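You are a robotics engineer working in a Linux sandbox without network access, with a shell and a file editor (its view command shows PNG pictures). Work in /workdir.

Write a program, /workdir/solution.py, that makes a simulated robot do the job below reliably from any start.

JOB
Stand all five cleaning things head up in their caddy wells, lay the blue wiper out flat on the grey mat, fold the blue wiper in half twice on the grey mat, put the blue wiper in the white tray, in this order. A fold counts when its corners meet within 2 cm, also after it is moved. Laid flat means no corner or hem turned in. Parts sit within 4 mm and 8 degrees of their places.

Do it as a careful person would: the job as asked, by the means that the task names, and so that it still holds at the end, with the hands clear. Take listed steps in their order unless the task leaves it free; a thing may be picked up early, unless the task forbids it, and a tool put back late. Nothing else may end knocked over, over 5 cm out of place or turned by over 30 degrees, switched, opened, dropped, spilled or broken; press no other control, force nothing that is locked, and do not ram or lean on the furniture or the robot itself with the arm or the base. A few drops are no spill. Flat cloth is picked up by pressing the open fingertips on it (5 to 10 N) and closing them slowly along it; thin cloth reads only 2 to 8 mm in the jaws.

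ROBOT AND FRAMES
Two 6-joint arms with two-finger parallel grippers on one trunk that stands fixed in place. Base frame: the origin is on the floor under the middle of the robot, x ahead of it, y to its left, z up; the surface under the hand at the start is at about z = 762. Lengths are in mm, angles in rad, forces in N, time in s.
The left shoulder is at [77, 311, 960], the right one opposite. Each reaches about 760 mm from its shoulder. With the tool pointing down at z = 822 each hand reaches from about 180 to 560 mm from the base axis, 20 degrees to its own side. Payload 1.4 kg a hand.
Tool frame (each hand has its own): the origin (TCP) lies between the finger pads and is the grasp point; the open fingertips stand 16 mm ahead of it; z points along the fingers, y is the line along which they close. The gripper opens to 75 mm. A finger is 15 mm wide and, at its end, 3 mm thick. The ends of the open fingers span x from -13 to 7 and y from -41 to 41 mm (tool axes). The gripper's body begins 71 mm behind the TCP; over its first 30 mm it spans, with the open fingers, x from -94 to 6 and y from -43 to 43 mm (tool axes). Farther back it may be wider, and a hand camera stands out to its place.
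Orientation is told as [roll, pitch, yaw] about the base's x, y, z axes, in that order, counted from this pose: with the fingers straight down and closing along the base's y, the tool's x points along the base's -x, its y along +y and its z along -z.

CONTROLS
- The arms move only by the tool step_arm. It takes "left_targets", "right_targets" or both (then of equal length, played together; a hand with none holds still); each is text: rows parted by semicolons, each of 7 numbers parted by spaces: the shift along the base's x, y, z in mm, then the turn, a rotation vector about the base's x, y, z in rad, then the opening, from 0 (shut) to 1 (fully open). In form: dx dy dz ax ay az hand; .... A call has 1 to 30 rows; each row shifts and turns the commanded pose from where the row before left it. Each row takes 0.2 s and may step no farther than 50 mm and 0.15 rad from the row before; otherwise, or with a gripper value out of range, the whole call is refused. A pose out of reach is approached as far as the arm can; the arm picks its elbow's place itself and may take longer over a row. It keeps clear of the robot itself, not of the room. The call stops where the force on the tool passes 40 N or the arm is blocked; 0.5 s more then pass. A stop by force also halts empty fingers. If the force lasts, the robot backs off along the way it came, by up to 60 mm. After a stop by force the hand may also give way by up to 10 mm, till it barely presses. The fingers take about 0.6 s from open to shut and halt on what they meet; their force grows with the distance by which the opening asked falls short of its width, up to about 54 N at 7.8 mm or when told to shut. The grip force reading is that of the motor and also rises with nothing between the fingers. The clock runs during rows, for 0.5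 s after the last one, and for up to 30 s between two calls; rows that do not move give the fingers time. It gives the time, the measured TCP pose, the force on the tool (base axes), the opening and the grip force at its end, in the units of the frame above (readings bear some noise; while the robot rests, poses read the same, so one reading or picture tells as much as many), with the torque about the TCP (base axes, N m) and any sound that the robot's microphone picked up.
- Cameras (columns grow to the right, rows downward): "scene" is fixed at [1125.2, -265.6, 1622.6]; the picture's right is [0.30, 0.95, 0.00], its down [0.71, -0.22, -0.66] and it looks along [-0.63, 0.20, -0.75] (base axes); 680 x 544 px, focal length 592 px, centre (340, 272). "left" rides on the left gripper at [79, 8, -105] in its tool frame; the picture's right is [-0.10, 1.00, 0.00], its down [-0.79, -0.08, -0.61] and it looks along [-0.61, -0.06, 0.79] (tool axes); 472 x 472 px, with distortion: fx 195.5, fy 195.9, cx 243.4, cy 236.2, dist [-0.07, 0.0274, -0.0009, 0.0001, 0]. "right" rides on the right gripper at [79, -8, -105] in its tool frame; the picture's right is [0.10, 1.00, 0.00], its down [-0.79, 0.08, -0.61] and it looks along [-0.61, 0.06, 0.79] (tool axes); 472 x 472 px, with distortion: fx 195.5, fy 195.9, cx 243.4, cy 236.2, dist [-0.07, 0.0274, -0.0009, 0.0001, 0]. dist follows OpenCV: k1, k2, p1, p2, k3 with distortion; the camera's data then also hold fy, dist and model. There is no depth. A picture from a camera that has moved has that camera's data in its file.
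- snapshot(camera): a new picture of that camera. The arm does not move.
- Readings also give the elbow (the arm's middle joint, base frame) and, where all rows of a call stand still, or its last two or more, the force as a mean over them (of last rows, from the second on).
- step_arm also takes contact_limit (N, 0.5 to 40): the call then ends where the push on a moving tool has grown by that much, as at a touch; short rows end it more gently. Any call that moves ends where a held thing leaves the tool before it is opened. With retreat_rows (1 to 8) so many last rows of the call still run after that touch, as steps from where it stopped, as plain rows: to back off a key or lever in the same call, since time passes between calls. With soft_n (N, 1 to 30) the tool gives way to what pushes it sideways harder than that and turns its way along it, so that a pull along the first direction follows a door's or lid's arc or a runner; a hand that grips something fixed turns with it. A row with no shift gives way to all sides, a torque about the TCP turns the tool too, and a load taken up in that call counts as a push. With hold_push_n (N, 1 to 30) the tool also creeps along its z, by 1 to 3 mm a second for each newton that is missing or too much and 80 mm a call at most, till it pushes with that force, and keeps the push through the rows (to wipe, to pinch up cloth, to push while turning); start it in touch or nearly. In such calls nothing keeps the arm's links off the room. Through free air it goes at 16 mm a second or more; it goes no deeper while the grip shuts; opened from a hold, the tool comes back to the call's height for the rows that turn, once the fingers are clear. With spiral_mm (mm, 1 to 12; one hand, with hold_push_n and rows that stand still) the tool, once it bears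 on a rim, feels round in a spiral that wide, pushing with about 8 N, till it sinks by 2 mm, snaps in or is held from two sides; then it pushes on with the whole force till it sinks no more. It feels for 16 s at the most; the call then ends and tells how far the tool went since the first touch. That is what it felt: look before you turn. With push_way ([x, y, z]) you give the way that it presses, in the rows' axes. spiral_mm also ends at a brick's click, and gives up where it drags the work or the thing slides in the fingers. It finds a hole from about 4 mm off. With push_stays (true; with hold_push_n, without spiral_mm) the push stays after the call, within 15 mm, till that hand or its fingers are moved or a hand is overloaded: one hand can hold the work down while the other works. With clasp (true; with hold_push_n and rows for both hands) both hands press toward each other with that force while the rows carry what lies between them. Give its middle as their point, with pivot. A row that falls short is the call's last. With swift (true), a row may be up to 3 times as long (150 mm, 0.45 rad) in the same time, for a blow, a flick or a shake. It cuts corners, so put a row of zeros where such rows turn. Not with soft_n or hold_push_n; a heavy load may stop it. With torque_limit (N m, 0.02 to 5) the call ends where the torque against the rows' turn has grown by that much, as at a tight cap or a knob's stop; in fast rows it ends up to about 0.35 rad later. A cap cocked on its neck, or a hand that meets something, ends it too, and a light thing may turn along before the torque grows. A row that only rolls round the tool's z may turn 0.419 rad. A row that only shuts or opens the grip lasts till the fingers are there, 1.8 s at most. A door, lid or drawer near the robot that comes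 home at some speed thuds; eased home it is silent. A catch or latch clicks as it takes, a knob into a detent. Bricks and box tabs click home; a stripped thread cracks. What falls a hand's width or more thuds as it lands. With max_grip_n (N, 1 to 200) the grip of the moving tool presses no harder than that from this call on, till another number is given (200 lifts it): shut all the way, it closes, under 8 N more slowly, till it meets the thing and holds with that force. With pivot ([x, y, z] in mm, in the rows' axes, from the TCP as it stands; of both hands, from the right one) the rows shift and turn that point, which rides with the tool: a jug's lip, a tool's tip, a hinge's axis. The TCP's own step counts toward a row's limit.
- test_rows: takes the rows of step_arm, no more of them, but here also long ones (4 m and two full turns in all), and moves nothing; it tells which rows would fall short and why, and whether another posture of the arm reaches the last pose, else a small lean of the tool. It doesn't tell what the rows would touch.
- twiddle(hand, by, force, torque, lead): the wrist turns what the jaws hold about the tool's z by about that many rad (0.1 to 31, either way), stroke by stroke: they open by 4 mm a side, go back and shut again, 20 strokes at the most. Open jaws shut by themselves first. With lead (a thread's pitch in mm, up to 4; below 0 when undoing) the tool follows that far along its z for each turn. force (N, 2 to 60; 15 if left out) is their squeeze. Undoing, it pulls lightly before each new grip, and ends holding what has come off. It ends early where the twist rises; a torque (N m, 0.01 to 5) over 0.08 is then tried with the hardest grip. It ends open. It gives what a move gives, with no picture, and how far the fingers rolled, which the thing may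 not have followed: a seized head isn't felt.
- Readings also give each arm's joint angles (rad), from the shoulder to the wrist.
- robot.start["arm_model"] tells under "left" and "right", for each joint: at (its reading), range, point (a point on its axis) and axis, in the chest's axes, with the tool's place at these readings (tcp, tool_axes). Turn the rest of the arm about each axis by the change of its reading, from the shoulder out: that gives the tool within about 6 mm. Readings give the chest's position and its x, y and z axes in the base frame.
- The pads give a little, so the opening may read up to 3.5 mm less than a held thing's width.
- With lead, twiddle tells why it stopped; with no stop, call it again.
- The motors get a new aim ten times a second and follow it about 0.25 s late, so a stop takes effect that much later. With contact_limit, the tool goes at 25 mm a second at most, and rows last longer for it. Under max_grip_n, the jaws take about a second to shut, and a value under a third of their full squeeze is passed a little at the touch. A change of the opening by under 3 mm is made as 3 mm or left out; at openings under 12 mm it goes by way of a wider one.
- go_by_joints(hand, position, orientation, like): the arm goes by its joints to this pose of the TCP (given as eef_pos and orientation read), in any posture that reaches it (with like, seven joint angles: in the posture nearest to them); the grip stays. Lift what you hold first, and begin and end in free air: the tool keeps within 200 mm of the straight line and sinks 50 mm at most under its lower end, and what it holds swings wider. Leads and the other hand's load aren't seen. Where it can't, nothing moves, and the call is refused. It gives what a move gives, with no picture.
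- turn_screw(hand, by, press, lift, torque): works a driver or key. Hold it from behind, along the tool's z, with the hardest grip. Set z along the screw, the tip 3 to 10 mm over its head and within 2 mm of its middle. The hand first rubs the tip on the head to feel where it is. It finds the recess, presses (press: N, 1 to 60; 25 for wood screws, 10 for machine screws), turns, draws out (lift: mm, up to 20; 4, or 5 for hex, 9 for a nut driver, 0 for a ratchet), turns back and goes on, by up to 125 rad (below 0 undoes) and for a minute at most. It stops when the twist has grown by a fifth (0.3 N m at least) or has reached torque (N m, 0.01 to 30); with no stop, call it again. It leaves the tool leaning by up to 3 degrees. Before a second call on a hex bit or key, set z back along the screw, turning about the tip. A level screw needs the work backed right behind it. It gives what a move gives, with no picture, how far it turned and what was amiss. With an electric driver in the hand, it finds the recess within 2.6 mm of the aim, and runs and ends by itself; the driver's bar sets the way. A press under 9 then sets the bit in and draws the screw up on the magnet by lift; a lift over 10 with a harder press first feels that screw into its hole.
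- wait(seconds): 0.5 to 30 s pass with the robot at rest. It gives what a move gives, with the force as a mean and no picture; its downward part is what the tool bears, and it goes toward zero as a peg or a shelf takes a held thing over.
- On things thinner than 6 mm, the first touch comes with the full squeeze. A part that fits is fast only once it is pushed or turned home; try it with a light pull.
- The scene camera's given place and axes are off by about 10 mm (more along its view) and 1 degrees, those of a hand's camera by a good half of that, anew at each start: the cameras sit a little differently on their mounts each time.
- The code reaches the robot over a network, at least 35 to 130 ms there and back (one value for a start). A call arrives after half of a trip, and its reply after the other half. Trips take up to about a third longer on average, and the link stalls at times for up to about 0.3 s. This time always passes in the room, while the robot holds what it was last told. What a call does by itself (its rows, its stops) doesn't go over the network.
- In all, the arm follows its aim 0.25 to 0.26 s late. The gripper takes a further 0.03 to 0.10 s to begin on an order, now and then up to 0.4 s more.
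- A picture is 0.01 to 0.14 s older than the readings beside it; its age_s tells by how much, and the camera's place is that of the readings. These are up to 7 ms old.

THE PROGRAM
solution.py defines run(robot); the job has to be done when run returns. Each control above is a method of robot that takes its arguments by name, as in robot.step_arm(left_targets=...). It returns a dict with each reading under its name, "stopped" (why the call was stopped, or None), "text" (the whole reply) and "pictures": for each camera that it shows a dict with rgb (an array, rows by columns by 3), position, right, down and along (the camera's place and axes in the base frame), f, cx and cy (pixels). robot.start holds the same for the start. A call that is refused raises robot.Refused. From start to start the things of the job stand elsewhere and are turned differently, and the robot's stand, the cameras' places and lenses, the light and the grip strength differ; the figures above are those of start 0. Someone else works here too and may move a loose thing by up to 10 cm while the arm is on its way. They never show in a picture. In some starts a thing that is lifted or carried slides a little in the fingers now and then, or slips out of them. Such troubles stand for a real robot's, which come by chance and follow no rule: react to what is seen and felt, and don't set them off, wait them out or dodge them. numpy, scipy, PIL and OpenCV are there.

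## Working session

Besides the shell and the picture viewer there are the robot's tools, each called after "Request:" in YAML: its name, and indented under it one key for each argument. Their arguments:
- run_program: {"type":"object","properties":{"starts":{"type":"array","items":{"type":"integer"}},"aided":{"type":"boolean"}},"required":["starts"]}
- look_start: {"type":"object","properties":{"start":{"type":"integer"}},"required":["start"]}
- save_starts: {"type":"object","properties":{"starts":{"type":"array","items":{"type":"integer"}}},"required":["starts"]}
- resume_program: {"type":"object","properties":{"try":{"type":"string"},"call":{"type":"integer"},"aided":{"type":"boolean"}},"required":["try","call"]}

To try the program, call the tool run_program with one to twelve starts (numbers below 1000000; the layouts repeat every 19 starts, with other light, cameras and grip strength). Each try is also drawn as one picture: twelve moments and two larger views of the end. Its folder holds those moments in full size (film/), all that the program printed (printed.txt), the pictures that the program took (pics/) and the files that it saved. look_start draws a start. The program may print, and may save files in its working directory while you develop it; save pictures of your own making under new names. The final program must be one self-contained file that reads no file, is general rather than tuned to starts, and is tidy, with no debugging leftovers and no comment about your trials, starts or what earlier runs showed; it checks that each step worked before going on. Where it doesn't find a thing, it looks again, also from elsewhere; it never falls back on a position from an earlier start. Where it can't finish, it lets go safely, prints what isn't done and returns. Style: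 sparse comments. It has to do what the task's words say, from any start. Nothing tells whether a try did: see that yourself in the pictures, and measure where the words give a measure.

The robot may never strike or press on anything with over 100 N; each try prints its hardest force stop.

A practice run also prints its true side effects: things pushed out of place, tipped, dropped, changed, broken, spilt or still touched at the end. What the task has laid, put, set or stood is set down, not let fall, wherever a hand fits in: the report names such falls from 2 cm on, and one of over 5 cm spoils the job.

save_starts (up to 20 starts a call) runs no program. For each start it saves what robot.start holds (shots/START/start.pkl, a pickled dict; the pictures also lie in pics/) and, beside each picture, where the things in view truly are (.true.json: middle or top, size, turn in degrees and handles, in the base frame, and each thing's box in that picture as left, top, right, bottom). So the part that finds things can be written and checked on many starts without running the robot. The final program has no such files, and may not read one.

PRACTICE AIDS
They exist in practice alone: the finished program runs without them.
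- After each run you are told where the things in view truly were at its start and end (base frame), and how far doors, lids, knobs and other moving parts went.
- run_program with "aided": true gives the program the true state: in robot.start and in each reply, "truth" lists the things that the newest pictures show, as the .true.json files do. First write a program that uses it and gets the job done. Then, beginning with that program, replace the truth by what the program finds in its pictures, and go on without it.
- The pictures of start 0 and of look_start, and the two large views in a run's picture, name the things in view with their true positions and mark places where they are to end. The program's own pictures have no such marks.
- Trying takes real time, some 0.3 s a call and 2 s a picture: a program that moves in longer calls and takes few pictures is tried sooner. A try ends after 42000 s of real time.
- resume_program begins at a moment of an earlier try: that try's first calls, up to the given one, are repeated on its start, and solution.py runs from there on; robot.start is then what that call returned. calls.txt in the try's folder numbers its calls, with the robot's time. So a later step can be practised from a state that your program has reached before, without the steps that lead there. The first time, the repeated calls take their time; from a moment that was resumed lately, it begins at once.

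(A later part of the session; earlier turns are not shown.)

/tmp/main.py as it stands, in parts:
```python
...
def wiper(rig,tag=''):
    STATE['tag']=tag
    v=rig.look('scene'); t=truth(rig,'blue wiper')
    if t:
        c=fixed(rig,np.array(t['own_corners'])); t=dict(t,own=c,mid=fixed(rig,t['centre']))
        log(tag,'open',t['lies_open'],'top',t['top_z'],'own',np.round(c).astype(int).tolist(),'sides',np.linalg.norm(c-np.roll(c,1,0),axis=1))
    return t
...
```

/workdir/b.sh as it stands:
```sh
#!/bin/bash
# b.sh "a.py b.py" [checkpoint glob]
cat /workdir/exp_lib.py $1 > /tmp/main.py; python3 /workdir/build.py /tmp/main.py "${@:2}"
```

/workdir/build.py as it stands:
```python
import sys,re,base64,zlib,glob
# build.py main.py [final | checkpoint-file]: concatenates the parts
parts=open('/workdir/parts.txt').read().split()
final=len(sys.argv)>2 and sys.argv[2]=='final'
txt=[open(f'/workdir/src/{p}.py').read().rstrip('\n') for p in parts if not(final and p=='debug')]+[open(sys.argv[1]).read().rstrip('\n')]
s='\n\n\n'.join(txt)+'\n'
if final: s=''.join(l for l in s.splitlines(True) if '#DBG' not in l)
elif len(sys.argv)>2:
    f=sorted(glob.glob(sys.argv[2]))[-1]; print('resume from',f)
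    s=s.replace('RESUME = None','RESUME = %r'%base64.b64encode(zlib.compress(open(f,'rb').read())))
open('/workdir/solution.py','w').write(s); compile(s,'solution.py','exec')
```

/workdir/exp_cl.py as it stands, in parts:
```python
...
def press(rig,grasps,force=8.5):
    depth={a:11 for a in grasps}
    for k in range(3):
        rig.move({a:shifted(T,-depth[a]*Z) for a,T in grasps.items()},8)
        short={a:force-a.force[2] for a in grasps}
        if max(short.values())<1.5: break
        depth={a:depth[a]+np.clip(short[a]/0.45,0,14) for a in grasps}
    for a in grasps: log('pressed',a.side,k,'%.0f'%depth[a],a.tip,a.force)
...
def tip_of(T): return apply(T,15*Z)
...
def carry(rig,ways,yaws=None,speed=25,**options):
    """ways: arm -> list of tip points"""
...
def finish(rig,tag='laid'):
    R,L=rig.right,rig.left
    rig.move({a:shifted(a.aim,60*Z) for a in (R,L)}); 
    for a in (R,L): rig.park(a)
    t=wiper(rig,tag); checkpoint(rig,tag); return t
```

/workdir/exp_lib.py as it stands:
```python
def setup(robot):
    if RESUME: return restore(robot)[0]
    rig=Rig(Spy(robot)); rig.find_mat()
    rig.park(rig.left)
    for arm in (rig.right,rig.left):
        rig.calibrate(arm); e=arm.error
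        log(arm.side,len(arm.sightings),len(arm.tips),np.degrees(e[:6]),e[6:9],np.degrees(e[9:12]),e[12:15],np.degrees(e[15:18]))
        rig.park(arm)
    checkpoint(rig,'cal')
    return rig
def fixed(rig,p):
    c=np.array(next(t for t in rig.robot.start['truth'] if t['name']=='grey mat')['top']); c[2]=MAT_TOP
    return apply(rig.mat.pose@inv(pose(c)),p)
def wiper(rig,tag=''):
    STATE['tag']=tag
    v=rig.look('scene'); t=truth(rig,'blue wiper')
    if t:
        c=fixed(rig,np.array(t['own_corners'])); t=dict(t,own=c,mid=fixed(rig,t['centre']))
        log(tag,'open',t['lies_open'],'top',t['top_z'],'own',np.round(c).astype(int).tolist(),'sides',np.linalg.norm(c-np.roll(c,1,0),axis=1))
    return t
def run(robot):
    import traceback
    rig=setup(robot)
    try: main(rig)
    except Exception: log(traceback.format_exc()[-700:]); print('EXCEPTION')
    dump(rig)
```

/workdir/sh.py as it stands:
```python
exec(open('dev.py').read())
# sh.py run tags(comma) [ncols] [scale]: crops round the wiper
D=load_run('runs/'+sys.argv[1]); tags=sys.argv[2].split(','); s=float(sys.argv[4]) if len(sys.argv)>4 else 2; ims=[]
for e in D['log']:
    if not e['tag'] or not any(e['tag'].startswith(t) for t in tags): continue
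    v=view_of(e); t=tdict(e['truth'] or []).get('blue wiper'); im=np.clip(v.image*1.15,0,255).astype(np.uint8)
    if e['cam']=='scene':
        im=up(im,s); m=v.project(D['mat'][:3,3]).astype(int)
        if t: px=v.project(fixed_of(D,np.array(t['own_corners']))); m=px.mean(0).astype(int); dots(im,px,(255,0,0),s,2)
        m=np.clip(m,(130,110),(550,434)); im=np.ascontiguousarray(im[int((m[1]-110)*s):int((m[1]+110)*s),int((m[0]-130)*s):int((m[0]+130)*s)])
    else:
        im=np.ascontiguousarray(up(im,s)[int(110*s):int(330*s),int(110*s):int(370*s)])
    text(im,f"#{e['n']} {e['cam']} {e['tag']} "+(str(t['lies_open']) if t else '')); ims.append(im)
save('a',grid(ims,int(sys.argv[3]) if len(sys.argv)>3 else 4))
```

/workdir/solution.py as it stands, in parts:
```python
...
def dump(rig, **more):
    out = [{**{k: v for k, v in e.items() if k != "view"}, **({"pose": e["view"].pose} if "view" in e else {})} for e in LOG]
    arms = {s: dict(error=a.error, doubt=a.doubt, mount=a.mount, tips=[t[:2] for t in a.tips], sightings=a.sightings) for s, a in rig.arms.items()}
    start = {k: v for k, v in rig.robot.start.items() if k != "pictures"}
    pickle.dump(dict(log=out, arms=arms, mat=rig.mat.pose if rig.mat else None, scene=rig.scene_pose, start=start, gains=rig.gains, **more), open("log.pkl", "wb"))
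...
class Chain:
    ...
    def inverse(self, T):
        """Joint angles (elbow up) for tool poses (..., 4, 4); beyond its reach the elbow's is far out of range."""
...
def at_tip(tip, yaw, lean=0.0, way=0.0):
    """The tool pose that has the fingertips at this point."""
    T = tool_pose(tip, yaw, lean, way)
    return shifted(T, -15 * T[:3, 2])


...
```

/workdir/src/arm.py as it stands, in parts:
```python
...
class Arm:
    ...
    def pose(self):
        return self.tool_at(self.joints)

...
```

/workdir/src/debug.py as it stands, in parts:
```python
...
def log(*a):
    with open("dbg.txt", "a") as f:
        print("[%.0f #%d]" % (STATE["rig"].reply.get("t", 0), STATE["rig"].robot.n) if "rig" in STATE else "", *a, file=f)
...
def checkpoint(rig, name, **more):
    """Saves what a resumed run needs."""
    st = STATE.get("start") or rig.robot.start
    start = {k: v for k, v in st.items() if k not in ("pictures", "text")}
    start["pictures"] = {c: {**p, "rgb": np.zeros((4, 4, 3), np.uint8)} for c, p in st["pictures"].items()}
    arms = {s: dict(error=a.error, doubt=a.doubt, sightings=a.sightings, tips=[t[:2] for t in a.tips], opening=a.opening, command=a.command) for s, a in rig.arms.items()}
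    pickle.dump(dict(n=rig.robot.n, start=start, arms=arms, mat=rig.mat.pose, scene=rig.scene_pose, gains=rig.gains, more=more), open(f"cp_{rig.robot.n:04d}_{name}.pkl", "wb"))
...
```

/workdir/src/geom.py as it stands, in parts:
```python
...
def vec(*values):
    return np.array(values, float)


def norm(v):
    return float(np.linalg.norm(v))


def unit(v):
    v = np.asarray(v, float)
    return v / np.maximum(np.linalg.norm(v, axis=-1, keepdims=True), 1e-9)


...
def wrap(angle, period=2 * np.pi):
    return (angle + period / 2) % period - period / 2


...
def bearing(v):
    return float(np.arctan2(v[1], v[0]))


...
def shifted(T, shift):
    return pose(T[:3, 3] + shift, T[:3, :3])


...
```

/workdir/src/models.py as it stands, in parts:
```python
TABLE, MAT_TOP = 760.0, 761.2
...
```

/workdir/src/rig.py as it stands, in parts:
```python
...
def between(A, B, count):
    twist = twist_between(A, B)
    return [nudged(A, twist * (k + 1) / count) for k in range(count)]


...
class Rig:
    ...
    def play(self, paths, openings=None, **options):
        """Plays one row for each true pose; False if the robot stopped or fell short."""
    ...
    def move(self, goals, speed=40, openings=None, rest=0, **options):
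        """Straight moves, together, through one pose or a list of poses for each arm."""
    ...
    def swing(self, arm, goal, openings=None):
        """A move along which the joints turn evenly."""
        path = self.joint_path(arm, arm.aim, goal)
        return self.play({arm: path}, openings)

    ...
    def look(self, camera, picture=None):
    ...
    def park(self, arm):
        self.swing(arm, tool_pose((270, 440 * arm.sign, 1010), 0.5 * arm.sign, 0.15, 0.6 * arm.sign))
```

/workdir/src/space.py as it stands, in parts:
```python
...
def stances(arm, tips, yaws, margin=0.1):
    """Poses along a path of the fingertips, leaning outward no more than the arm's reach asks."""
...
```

View /workdir/v/a.png

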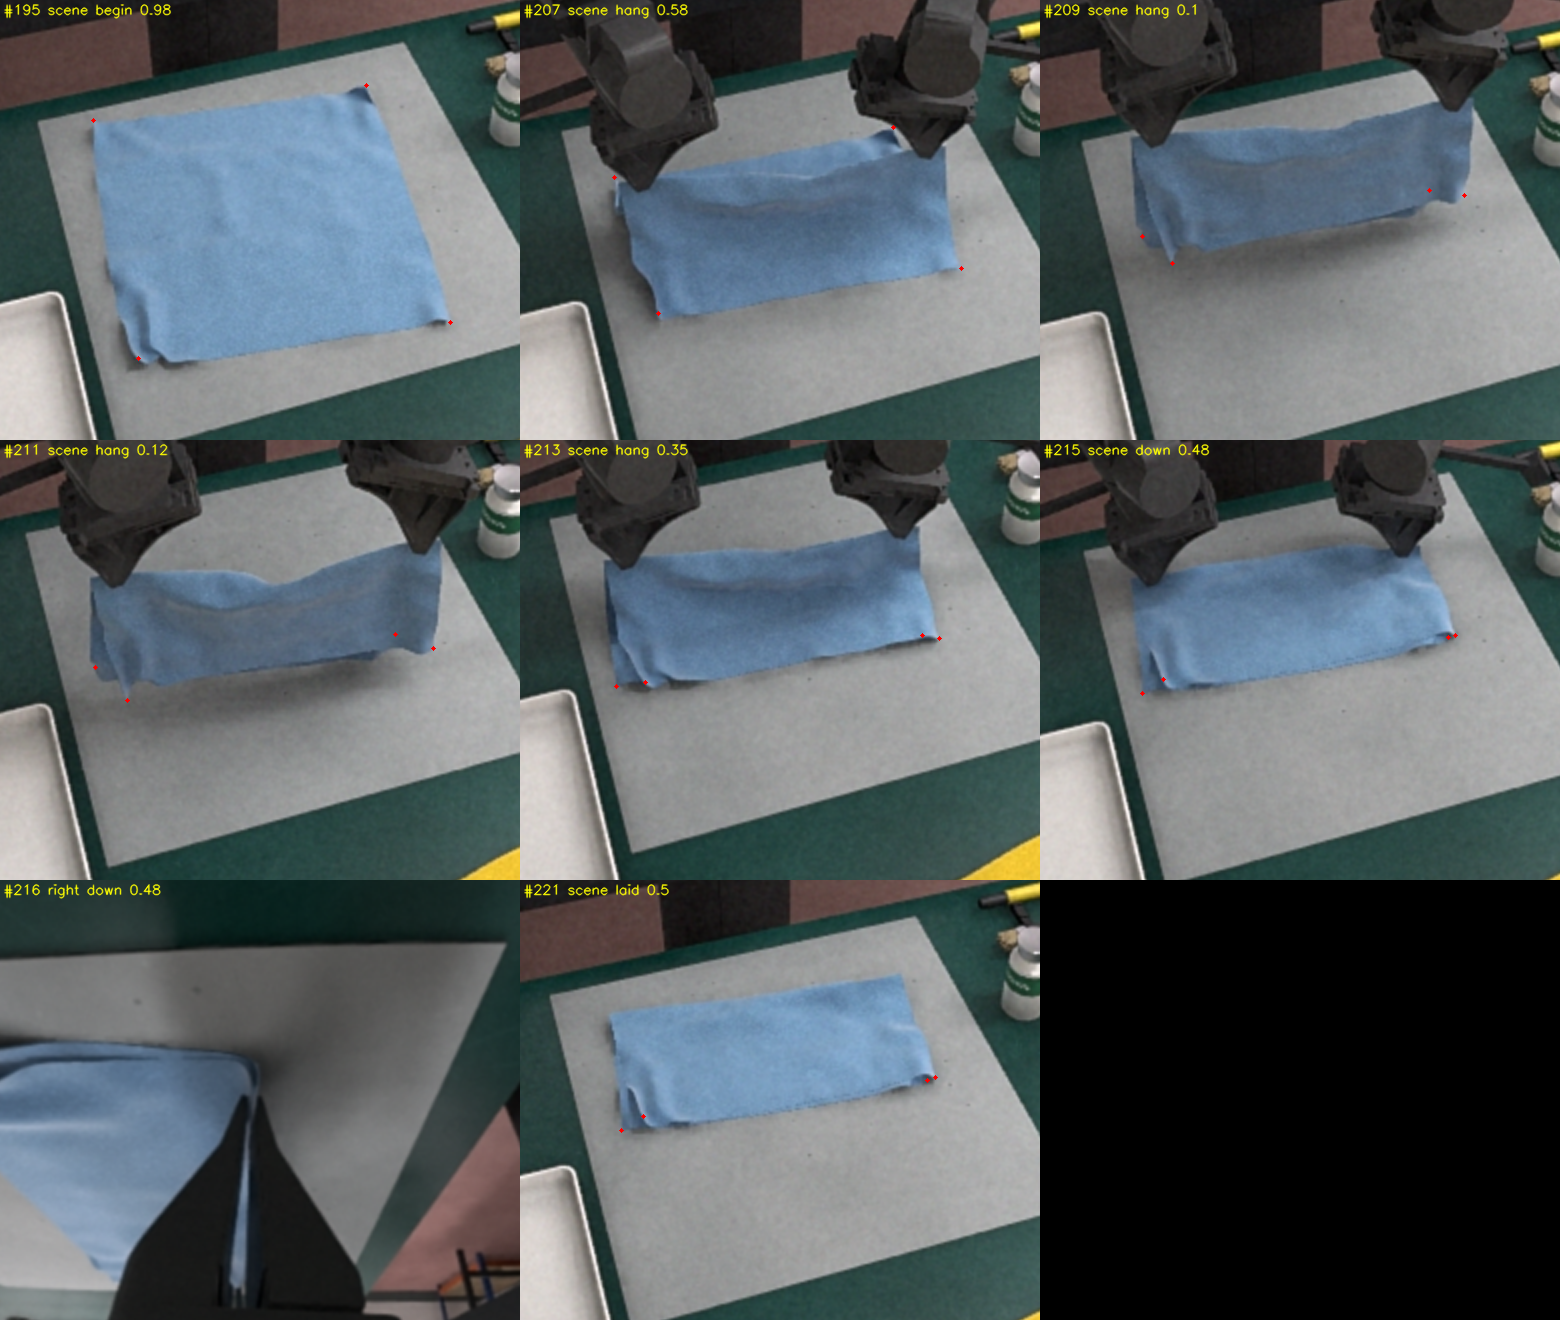

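```bash
cd /workdir; cat runs/018_start0/dbg.txt | tail -12; cat > exp_r1.py <<'E'
def main(rig):
    R,L=rig.right,rig.left; m=rig.mat.pose[:3,3]
    w=norm(R.tip-L.tip); way=1; xend=m[0]+130; H=290
    pts=[(370,H+12),(330,H-18),(190,H-170),(100,H-250),(60,20),(0,6)]
    P=lambda a,d,h:vec(np.clip(xend-way*d,240,680),m[1]+a.sign*w/2,MAT_TOP+h)
    carry(rig,{a:[P(a,*pts[0])] for a in (R,L)})
    carry(rig,{a:[P(a,*p) for p in pts[1:]] for a in (R,L)},speed=20); wiper(rig,'down'); rig.look('right'); rig.look('left')
    checkpoint(rig,'down')
    g={a:shifted(a.aim,Z*(MAT_TOP-tip_of(a.aim)[2])) for a in (R,L)}
    press(rig,g,7); rig.look('right')
    rig.play({a:between(a.aim,shifted(a.aim,Y*a.sign*22),8) for a in (R,L)},{a:np.linspace(0.05,0.55,8) for a in (R,L)}); rig.look('right')
    rig.play({a:between(a.aim,shifted(a.aim,Y*a.sign*20),4) for a in (R,L)}); rig.look('right'); rig.look('left'); wiper(rig,'down')
    rig.move({a:shifted(a.aim,30*Z) for a in (R,L)},10); rig.look('right');rig.look('left')
    finish(rig)
E
./b.sh "exp_cl.py exp_r1.py" 'runs/018_start0/cp_*hang.pkl'
```

```text
[249 #163] pair cost 0.8 gap 110.55243689234865
[261 #168] pressed left 1 11 [506.9 116.3 764. ] [ 4.2 -0.2  7.7]
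[261 #168] pressed right 1 21 [ 537.9 -124.2  764.8] [2.2 0.9 8.1]
[266 #172] lift left [506.9 110.3 780.2] [ 5.1 -1.9 -0.5] GAP 1.9 37.4
[266 #172] lift right [ 533.5 -115.9  781.3] [-4.7 -0.6 -0.1] GAP 2.2 39.9
[271 #177] w 257.813172827418 235.59043853222107 2.2 1.9
[271 #178] hang open 0.17 top 1109.0 own [[388, -205, 850], [408, -156, 1109], [410, 75, 1091], [359, 62, 834]] sides [269.9 264.4 231.7 262.3]
[273 #180] far open 0.22 top 1081.0 own [[210, -203, 825], [253, -157, 1081], [253, 73, 1063], [180, 66, 815]] sides [270.7 263.5 230.7 258.6]
[276 #182] mid open 0.56 top 898.0 own [[286, -205, 776], [412, -154, 896], [408, 72, 880], [215, 61, 775]] sides [276.  181.  226.6 219.9]
[280 #184] down open 0.93 top 782.0 own [[300, -190, 775], [583, -158, 779], [597, 69, 770], [317, 91, 781]] sides [281.6 284.6 227.7 281.2]
[282 #187] down open 0.94 top 781.0 own [[300, -190, 775], [582, -163, 779], [599, 74, 763], [317, 91, 781]] sides [281.6 283.1 238.2 283.2]
[292 #194] laid open 0.98 top 781.0 own [[294, -189, 776], [581, -206, 777], [617, 65, 763], [333, 88, 781]] sides [279.9 287.6 273.9 285.7]
resume from runs/018_start0/cp_0178_hang.pkl
```

Request:
resume_program:
  try: "018_start0"
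  call: 178
  aided: true

```text
start 0: the program ran to its end; ended at 287 s after 18 calls; force stops 0; side effects: none; picture: runs/021_start0/film.png
truly, at the start (base frame, mm): cleaning caddy middle [390.0, 441.0, 778.0], turned -166.0 degrees; alcohol dispenser middle [415.0, 206.0, 806.0], turned 11.0 degrees; swab tube middle [405.0, 326.0, 803.0], turned 45.0 degrees; flux pen middle [266.0, 281.0, 767.0], turned 1.0 degrees; board brush middle [335.0, 279.0, 776.0], turned 3.0 degrees; cleaning gel bottle middle [536.0, 252.0, 804.0], turned 68.0 degrees; blue wiper middle [356.0, -339.0, 783.0], its own corners [[290.0, -286.0, 769.0], [348.0, -405.0, 761.0], [368.0, -409.0, 761.0], [383.0, -223.0, 763.0]], 27% lying open; grey mat top [455.0, -50.0, 762.0], turned -90.0 degrees; wiper tray top [600.0, -375.0, 764.0], turned -90.0 degrees; white tray middle [600.0, -375.0, 772.0], turned -90.0 degrees
truly, at the end (base frame, mm): cleaning caddy middle [390.0, 441.0, 778.0], turned -166.0 degrees; alcohol dispenser middle [415.0, 206.0, 806.0], turned 11.0 degrees; swab tube middle [405.0, 326.0, 803.0], turned 45.0 degrees; flux pen middle [266.0, 281.0, 767.0], turned 1.0 degrees; board brush middle [335.0, 279.0, 776.0], turned 3.0 degrees; cleaning gel bottle middle [536.0, 252.0, 804.0], turned 68.0 degrees; blue wiper middle [450.0, -69.0, 764.0], its own corners [[292.0, -196.0, 776.0], [578.0, -210.0, 778.0], [613.0, 57.0, 763.0], [330.0, 82.0, 780.0]], 98% lying open; grey mat top [455.0, -50.0, 762.0], turned -90.0 degrees; wiper tray top [600.0, -375.0, 764.0], turned -90.0 degrees; white tray middle [600.0, -375.0, 772.0], turned -90.0 degrees; bench wiper middle [899.0, 101.0, 763.0], its own corners [[1086.0, -44.0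, 763.0], [1043.0, 277.0, 765.0], [723.0, 241.0, 763.0], [766.0, -80.0, 764.0]], 100% lying open
EXCEPTION
```

```bash
cd /workdir && rm -f v/a.png; cat runs/021_start0/dbg.txt; python3 sh.py 021_start0 begin,hang,down,laid 4 1.6
```

```text
[279 #181] down open 0.94 top 783.0 own [[301, -192, 775], [584, -160, 780], [597, 68, 771], [316, 90, 780]] sides [282.5 284.6 228.6 282.2]
[282 #186] pressed right 2 18 [ 591.3 -153.6  767.6] [-6.  -0.7  5.1]
[282 #186] pressed left 2 23 [595.1  67.9 764.8] [-2.3  0.4  5.8]
[286 #193] down open 0.96 top 780.0 own [[301, -189, 775], [588, -175, 778], [604, 81, 765], [321, 92, 780]] sides [281.8 287.3 256.9 283.7]
[287 #196] ", line 936, in run
    try: main(rig)
         ~~~~^^^^^
  File "solution.py", line 1089, in main
    finish(rig)
    ~~~~~~^^^^^
  File "solution.py", line 1073, in finish
    rig.move({a:shifted(a.aim,60*Z) for a in (R,L)});
    ~~~~~~~~^^^^^^^^^^^^^^^^^^^^^^^^^^^^^^^^^^^^^^^^
  File "solution.py", line 805, in move
    return self.play({arm: path + path[-1:] * rest for arm, path in paths.items()}, openings, **options)
           ~~~~~~~~~^^^^^^^^^^^^^^^^^^^^^^^^^^^^^^^^^^^^^^^^^^^^^^^^^^^^^^^^^^^^^^^^^^^^^^^^^^^^^^^^^^^^
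  File "solution.py", line 770, in play
    raise Trouble(f"a move lies beyond the {arm.side} arm's reach")
<run_path>.Trouble: a move lies beyond the right arm's reach
```

View /workdir/v/a.png

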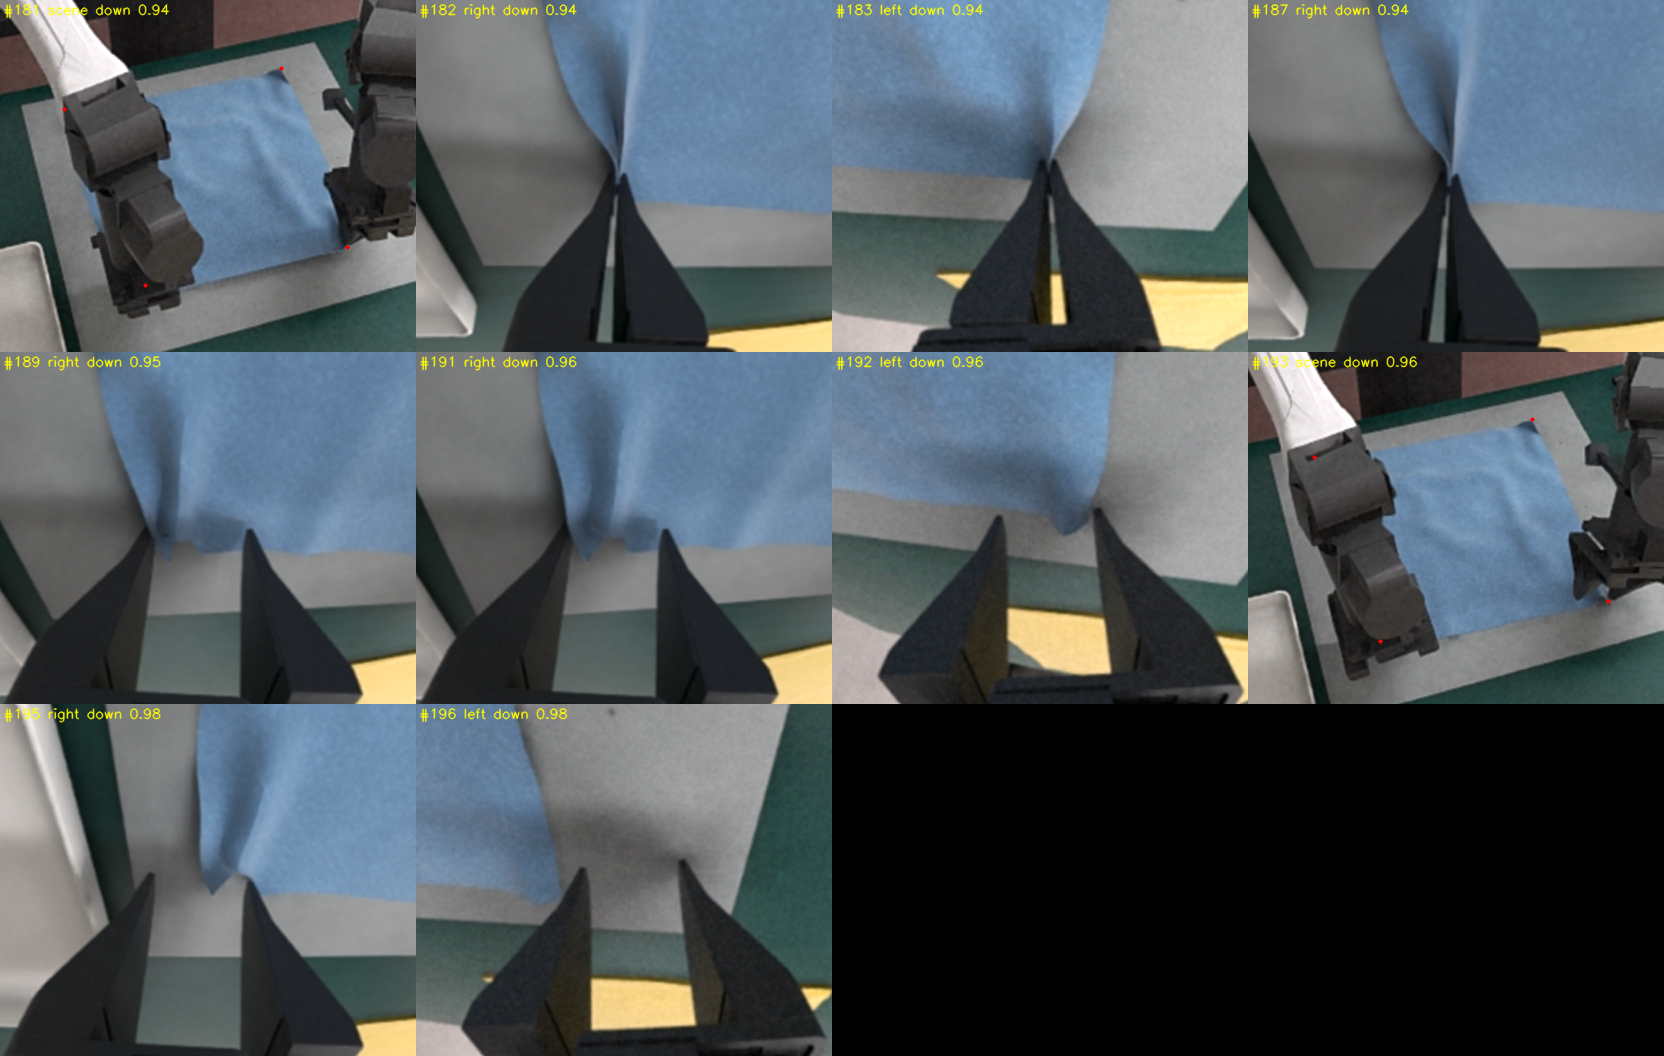

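```bash
cd /workdir && cat > exp_i1.py <<'E'
def iron(rig,wip,hold,corner,held,start,depth,wide=True):
    u=unit((corner-start)*vec(1,1,0)); flat=lambda p:vec(p[0],p[1],MAT_TOP)
    out=lambda a,p:bearing(p-a.chain.base)
    H=stances(hold,[flat(held)+50*Z],out(hold,held))[0]; H=shifted(H,-50*Z)
    rig.swing(hold,shifted(H,50*Z),{hold:0.3}); rig.move({hold:shifted(H,8*Z)}); 
    yaw=bearing(u)+np.pi/2; r=out(wip,corner); yaw=r+wrap(yaw-r,np.pi)
    pts=[flat(start)+u*d for d in np.arange(0,norm(flat(corner)-flat(start))+35,8)]
    P=stances(wip,pts,yaw)
    rig.swing(wip,shifted(P[0],30*Z),{wip:0.0}); press(rig,{hold:H},10)
    rig.move({wip:shifted(P[0],-depth*Z)},10); log('down',wip.tip,wip.force); rig.look(wip.side)
    n=len(P)//2
    rig.play({wip:[shifted(T,-depth*Z) for T in P[:n]]}); log('mid',wip.tip,wip.force); rig.look(wip.side)
    rig.play({wip:[shifted(T,-depth*Z) for T in P[n:]]}); log('end',wip.tip,wip.force,hold.force); rig.look(wip.side)
    rig.move({wip:shifted(P[-1],30*Z),hold:shifted(H,40*Z)},12); 
    for a in (wip,hold): rig.park(a)
    return wiper(rig,'laid')
def main(rig):
    R,L=rig.right,rig.left; m=rig.mat.pose[:3,3]
    t=wiper(rig,'begin'); own=t['own']
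    mix=lambda a,b,d:a+unit((b-a)*vec(1,1,0))*d
    t=iron(rig,R,L,own[1],mix(own[1],own[2],230)-15*X,mix(own[1],own[2],60)-8*X,4); own=t['own']
    t=iron(rig,L,R,own[3],mix(own[3],own[1],280),mix(own[3],own[1],50),4); own=t['own']
    t=iron(rig,R,L,own[0],mix(own[0],own[2],280),mix(own[0],own[2],50),8); own=t['own']
    checkpoint(rig,'laid')
E
./b.sh "exp_cl.py exp_i1.py" 'runs/018_start0/cp_*laid.pkl'
```

```text
resume from runs/018_start0/cp_0194_laid.pkl
```

Request:
resume_program:
  try: "018_start0"
  call: 194
  aided: true

```text
start 0: the program ran to its end; ended at 368 s after 49 calls; force stops 0; side effects: none; picture: runs/022_start0/film.png
truly, at the start (base frame, mm): cleaning caddy middle [390.0, 441.0, 778.0], turned -166.0 degrees; alcohol dispenser middle [415.0, 206.0, 806.0], turned 11.0 degrees; swab tube middle [405.0, 326.0, 803.0], turned 45.0 degrees; flux pen middle [266.0, 281.0, 767.0], turned 1.0 degrees; board brush middle [335.0, 279.0, 776.0], turned 3.0 degrees; cleaning gel bottle middle [536.0, 252.0, 804.0], turned 68.0 degrees; blue wiper middle [356.0, -339.0, 783.0], its own corners [[290.0, -286.0, 769.0], [348.0, -405.0, 761.0], [368.0, -409.0, 761.0], [383.0, -223.0, 763.0]], 27% lying open; grey mat top [455.0, -50.0, 762.0], turned -90.0 degrees; wiper tray top [600.0, -375.0, 764.0], turned -90.0 degrees; white tray middle [600.0, -375.0, 772.0], turned -90.0 degrees
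truly, at the end (base frame, mm): cleaning caddy middle [390.0, 441.0, 778.0], turned -166.0 degrees; alcohol dispenser middle [415.0, 206.0, 806.0], turned 11.0 degrees; swab tube middle [405.0, 326.0, 803.0], turned 45.0 degrees; flux pen middle [266.0, 281.0, 767.0], turned 1.0 degrees; board brush middle [335.0, 279.0, 776.0], turned 3.0 degrees; cleaning gel bottle middle [536.0, 252.0, 804.0], turned 68.0 degrees; blue wiper middle [451.0, -83.0, 764.0], its own corners [[279.0, -197.0, 774.0], [557.0, -230.0, 776.0], [622.0, 35.0, 763.0], [341.0, 69.0, 772.0]], 90% lying open; grey mat top [455.0, -50.0, 762.0], turned -90.0 degrees; wiper tray top [600.0, -375.0, 764.0], turned -90.0 degrees; white tray middle [600.0, -375.0, 772.0], turned -90.0 degrees
```

```bash
cd /workdir && rm -f v/a.png; cat runs/022_start0/dbg.txt; python3 sh.py 022_start0 begin,hang,down,laid 4 1.6
```

```text
[292 #195] begin open 0.98 top 781.0 own [[294, -189, 776], [581, -206, 777], [617, 65, 763], [333, 88, 781]] sides [279.9 287.6 273.9 285.7]
[304 #201] pressed left 2 44 [616.9  10.7 765. ] [-1.9  1.4  6.6]
[306 #202] down [ 581.5 -148.9  768.2] [ 3.4 -0.1  5.9]
[307 #204] mid [ 586.6 -175.1  768.4] [-3.7  0.5  2. ]
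[309 #206] end [ 584.9 -217.9  767.8] [-4.4  1.4  1.9] [-1.3 -0.1  4.2]
[319 #211] laid open 0.95 top 780.0 own [[305, -192, 775], [595, -213, 775], [635, 49, 763], [364, 84, 780]] sides [282.5 289.9 265.6 274. ]
[330 #217] pressed right 2 22 [ 537.  -135.5  764.8] [ 2.7  0.2 10.1]
[332 #218] down [395.7  44.2 763.3] [-1.1  1.5  3.9]
[333 #220] mid [385.6  59.5 763.8] [ 1.3 -1.7  4.1]
[335 #222] end [363.4  90.6 764. ] [ 3.6 -1.5  1.9] [1.8 0.9 9.1]
[344 #227] laid open 0.91 top 776.0 own [[307, -167, 776], [591, -211, 776], [618, 56, 763], [343, 100, 772]] sides [269.6 286.7 268.9 279. ]
[354 #233] pressed left 2 27 [547.4 -11.5 764.2] [-1.9  1.3  8.9]
[356 #234] down [ 349.9 -136.2  763. ] [-0.7 -0.6  5.5]
[358 #236] mid [ 339.9 -144.3  763.5] [2.9 0.9 4.3]
[360 #238] end [ 307.1 -170.8  763.2] [1.2 2.5 4.8] [-0.7 -0.5  9. ]
[368 #243] laid open 0.9 top 776.0 own [[284, -189, 774], [563, -220, 776], [626, 45, 763], [345, 77, 772]] sides [273.1 280.  273.2 283.2]
```

View /workdir/v/a.png

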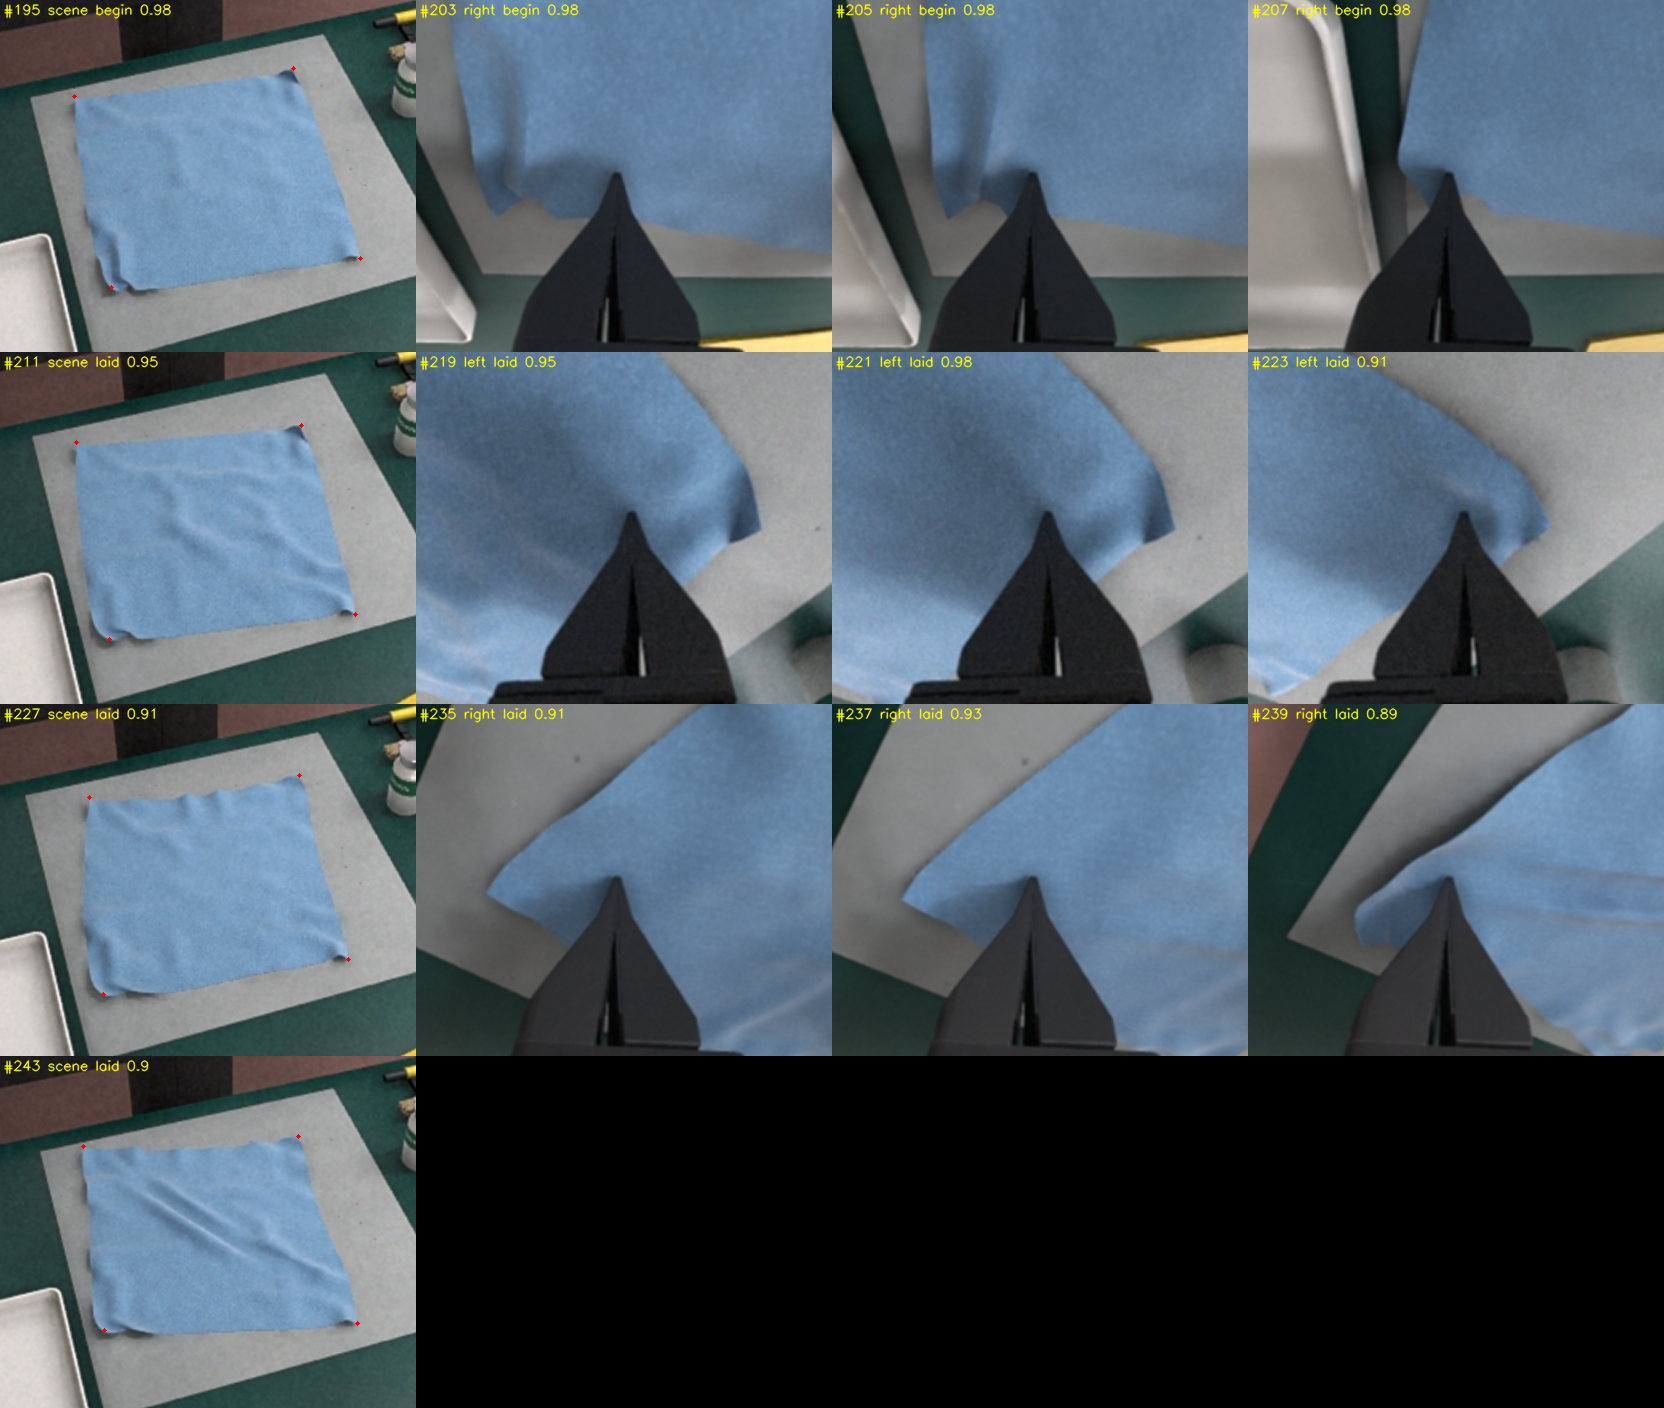

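```bash
cd /workdir; cat > exp_k.py <<'E'
def main(rig):
    R,L=rig.right,rig.left; m=rig.mat.pose[:3,3]; data=[]
    def rec(a,tag): data.append((a.side,tag,a.chain.inverse(a.command),a.joints,a.force.copy(),np.array(rig.reply[a.side+'_wrist_torque']),a.tip))
    for a,spots in ((R,[(400,-100,0,0,0),(600,-50,0,0.5,0.4),(450,0,1.2,0.4,1.57),(380,-150,0.3,0.4,-1.57)]),(L,[(420,50,0,0,0),(560,0,-0.5,0.5,-0.5)])):
        for x,y,yaw,lean,way in spots:
            T=at_tip(vec(x,y,MAT_TOP),yaw,lean,way)
            rig.swing(a,shifted(T,50*Z),{a:0.6})
            for d in (30,10,0,-6,-12,-20,-30,-15,0,10,30):
                rig.move({a:shifted(T,d*Z)},10); rec(a,d)
        rig.park(a)
    pickle.dump(data,open('k.pkl','wb'))
E
./b.sh "exp_cl.py exp_k.py"; cp solution.py /tmp/s.py; ls runs/*/cp_*cal.pkl | tail -5
```

```text
runs/007_start13/cp_0047_cal.pkl
runs/007_start5/cp_0047_cal.pkl
runs/008_start0/cp_0047_cal.pkl
runs/008_start1/cp_0047_cal.pkl
runs/008_start5/cp_0047_cal.pkl
```

Request:
run_program:
  starts: [0,3]
  aided: true

```text
start 0: the program ran to its end; ended at 156 s after 121 calls; force stops 0; side effects: none; picture: runs/023_start0/film.png
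truly, at the start (base frame, mm): cleaning caddy middle [390.0, 441.0, 778.0], turned -166.0 degrees; alcohol dispenser middle [415.0, 206.0, 806.0], turned 11.0 degrees; swab tube middle [405.0, 326.0, 803.0], turned 45.0 degrees; flux pen middle [266.0, 281.0, 767.0], turned 1.0 degrees; board brush middle [335.0, 279.0, 776.0], turned 3.0 degrees; cleaning gel bottle middle [536.0, 252.0, 804.0], turned 68.0 degrees; blue wiper middle [356.0, -339.0, 783.0], its own corners [[290.0, -286.0, 769.0], [348.0, -405.0, 761.0], [368.0, -409.0, 761.0], [383.0, -223.0, 763.0]], 27% lying open; grey mat top [455.0, -50.0, 762.0], turned -90.0 degrees; wiper tray top [600.0, -375.0, 764.0], turned -90.0 degrees; white tray middle [600.0, -375.0, 772.0], turned -90.0 degrees
truly, at the end (base frame, mm): cleaning caddy middle [390.0, 441.0, 778.0], turned -166.0 degrees; alcohol dispenser middle [415.0, 206.0, 806.0], turned 11.0 degrees; swab tube middle [405.0, 326.0, 803.0], turned 45.0 degrees; flux pen middle [266.0, 281.0, 767.0], turned 1.0 degrees; board brush middle [335.0, 279.0, 776.0], turned 3.0 degrees; cleaning gel bottle middle [536.0, 252.0, 804.0], turned 68.0 degrees; blue wiper middle [356.0, -339.0, 783.0], its own corners [[290.0, -286.0, 769.0], [348.0, -405.0, 761.0], [368.0, -409.0, 761.0], [383.0, -223.0, 763.0]], 27% lying open; grey mat top [455.0, -50.0, 762.0], turned -90.0 degrees; wiper tray top [600.0, -375.0, 764.0], turned -90.0 degrees; white tray middle [600.0, -375.0, 772.0], turned -90.0 degrees

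start 3: the program ran to its end; ended at 156 s after 121 calls; force stops 0; side effects: none; picture: runs/023_start3/film.png
truly, at the start (base frame, mm): cleaning caddy middle [514.0, 508.0, 778.0], turned 103.0 degrees; alcohol dispenser middle [524.0, 282.0, 806.0], turned -141.0 degrees; swab tube middle [414.0, 513.0, 803.0], turned -1.0 degrees; flux pen middle [347.0, 408.0, 767.0], turned 15.0 degrees; board brush middle [293.0, 379.0, 776.0], turned 3.0 degrees; cleaning gel bottle middle [409.0, 344.0, 804.0], turned 85.0 degrees; blue wiper middle [289.0, -260.0, 779.0], its own corners [[230.0, -208.0, 761.0], [260.0, -343.0, 761.0], [331.0, -325.0, 774.0], [337.0, -153.0, 761.0]], 27% lying open; grey mat top [405.0, 50.0, 762.0], turned -90.0 degrees; wiper tray top [628.0, -277.0, 764.0], turned -88.0 degrees
truly, at the end (base frame, mm): cleaning caddy middle [514.0, 508.0, 778.0], turned 103.0 degrees; alcohol dispenser middle [524.0, 282.0, 806.0], turned -141.0 degrees; swab tube middle [414.0, 513.0, 803.0], turned -1.0 degrees; flux pen middle [347.0, 408.0, 767.0], turned 15.0 degrees; board brush middle [293.0, 379.0, 776.0], turned 3.0 degrees; cleaning gel bottle middle [409.0, 344.0, 804.0], turned 85.0 degrees; blue wiper middle [289.0, -260.0, 779.0], its own corners [[230.0, -208.0, 761.0], [260.0, -343.0, 761.0], [331.0, -325.0, 774.0], [337.0, -153.0, 761.0]], 27% lying open; grey mat top [405.0, 50.0, 762.0], turned -90.0 degrees; wiper tray top [628.0, -277.0, 764.0], turned -88.0 degrees
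```

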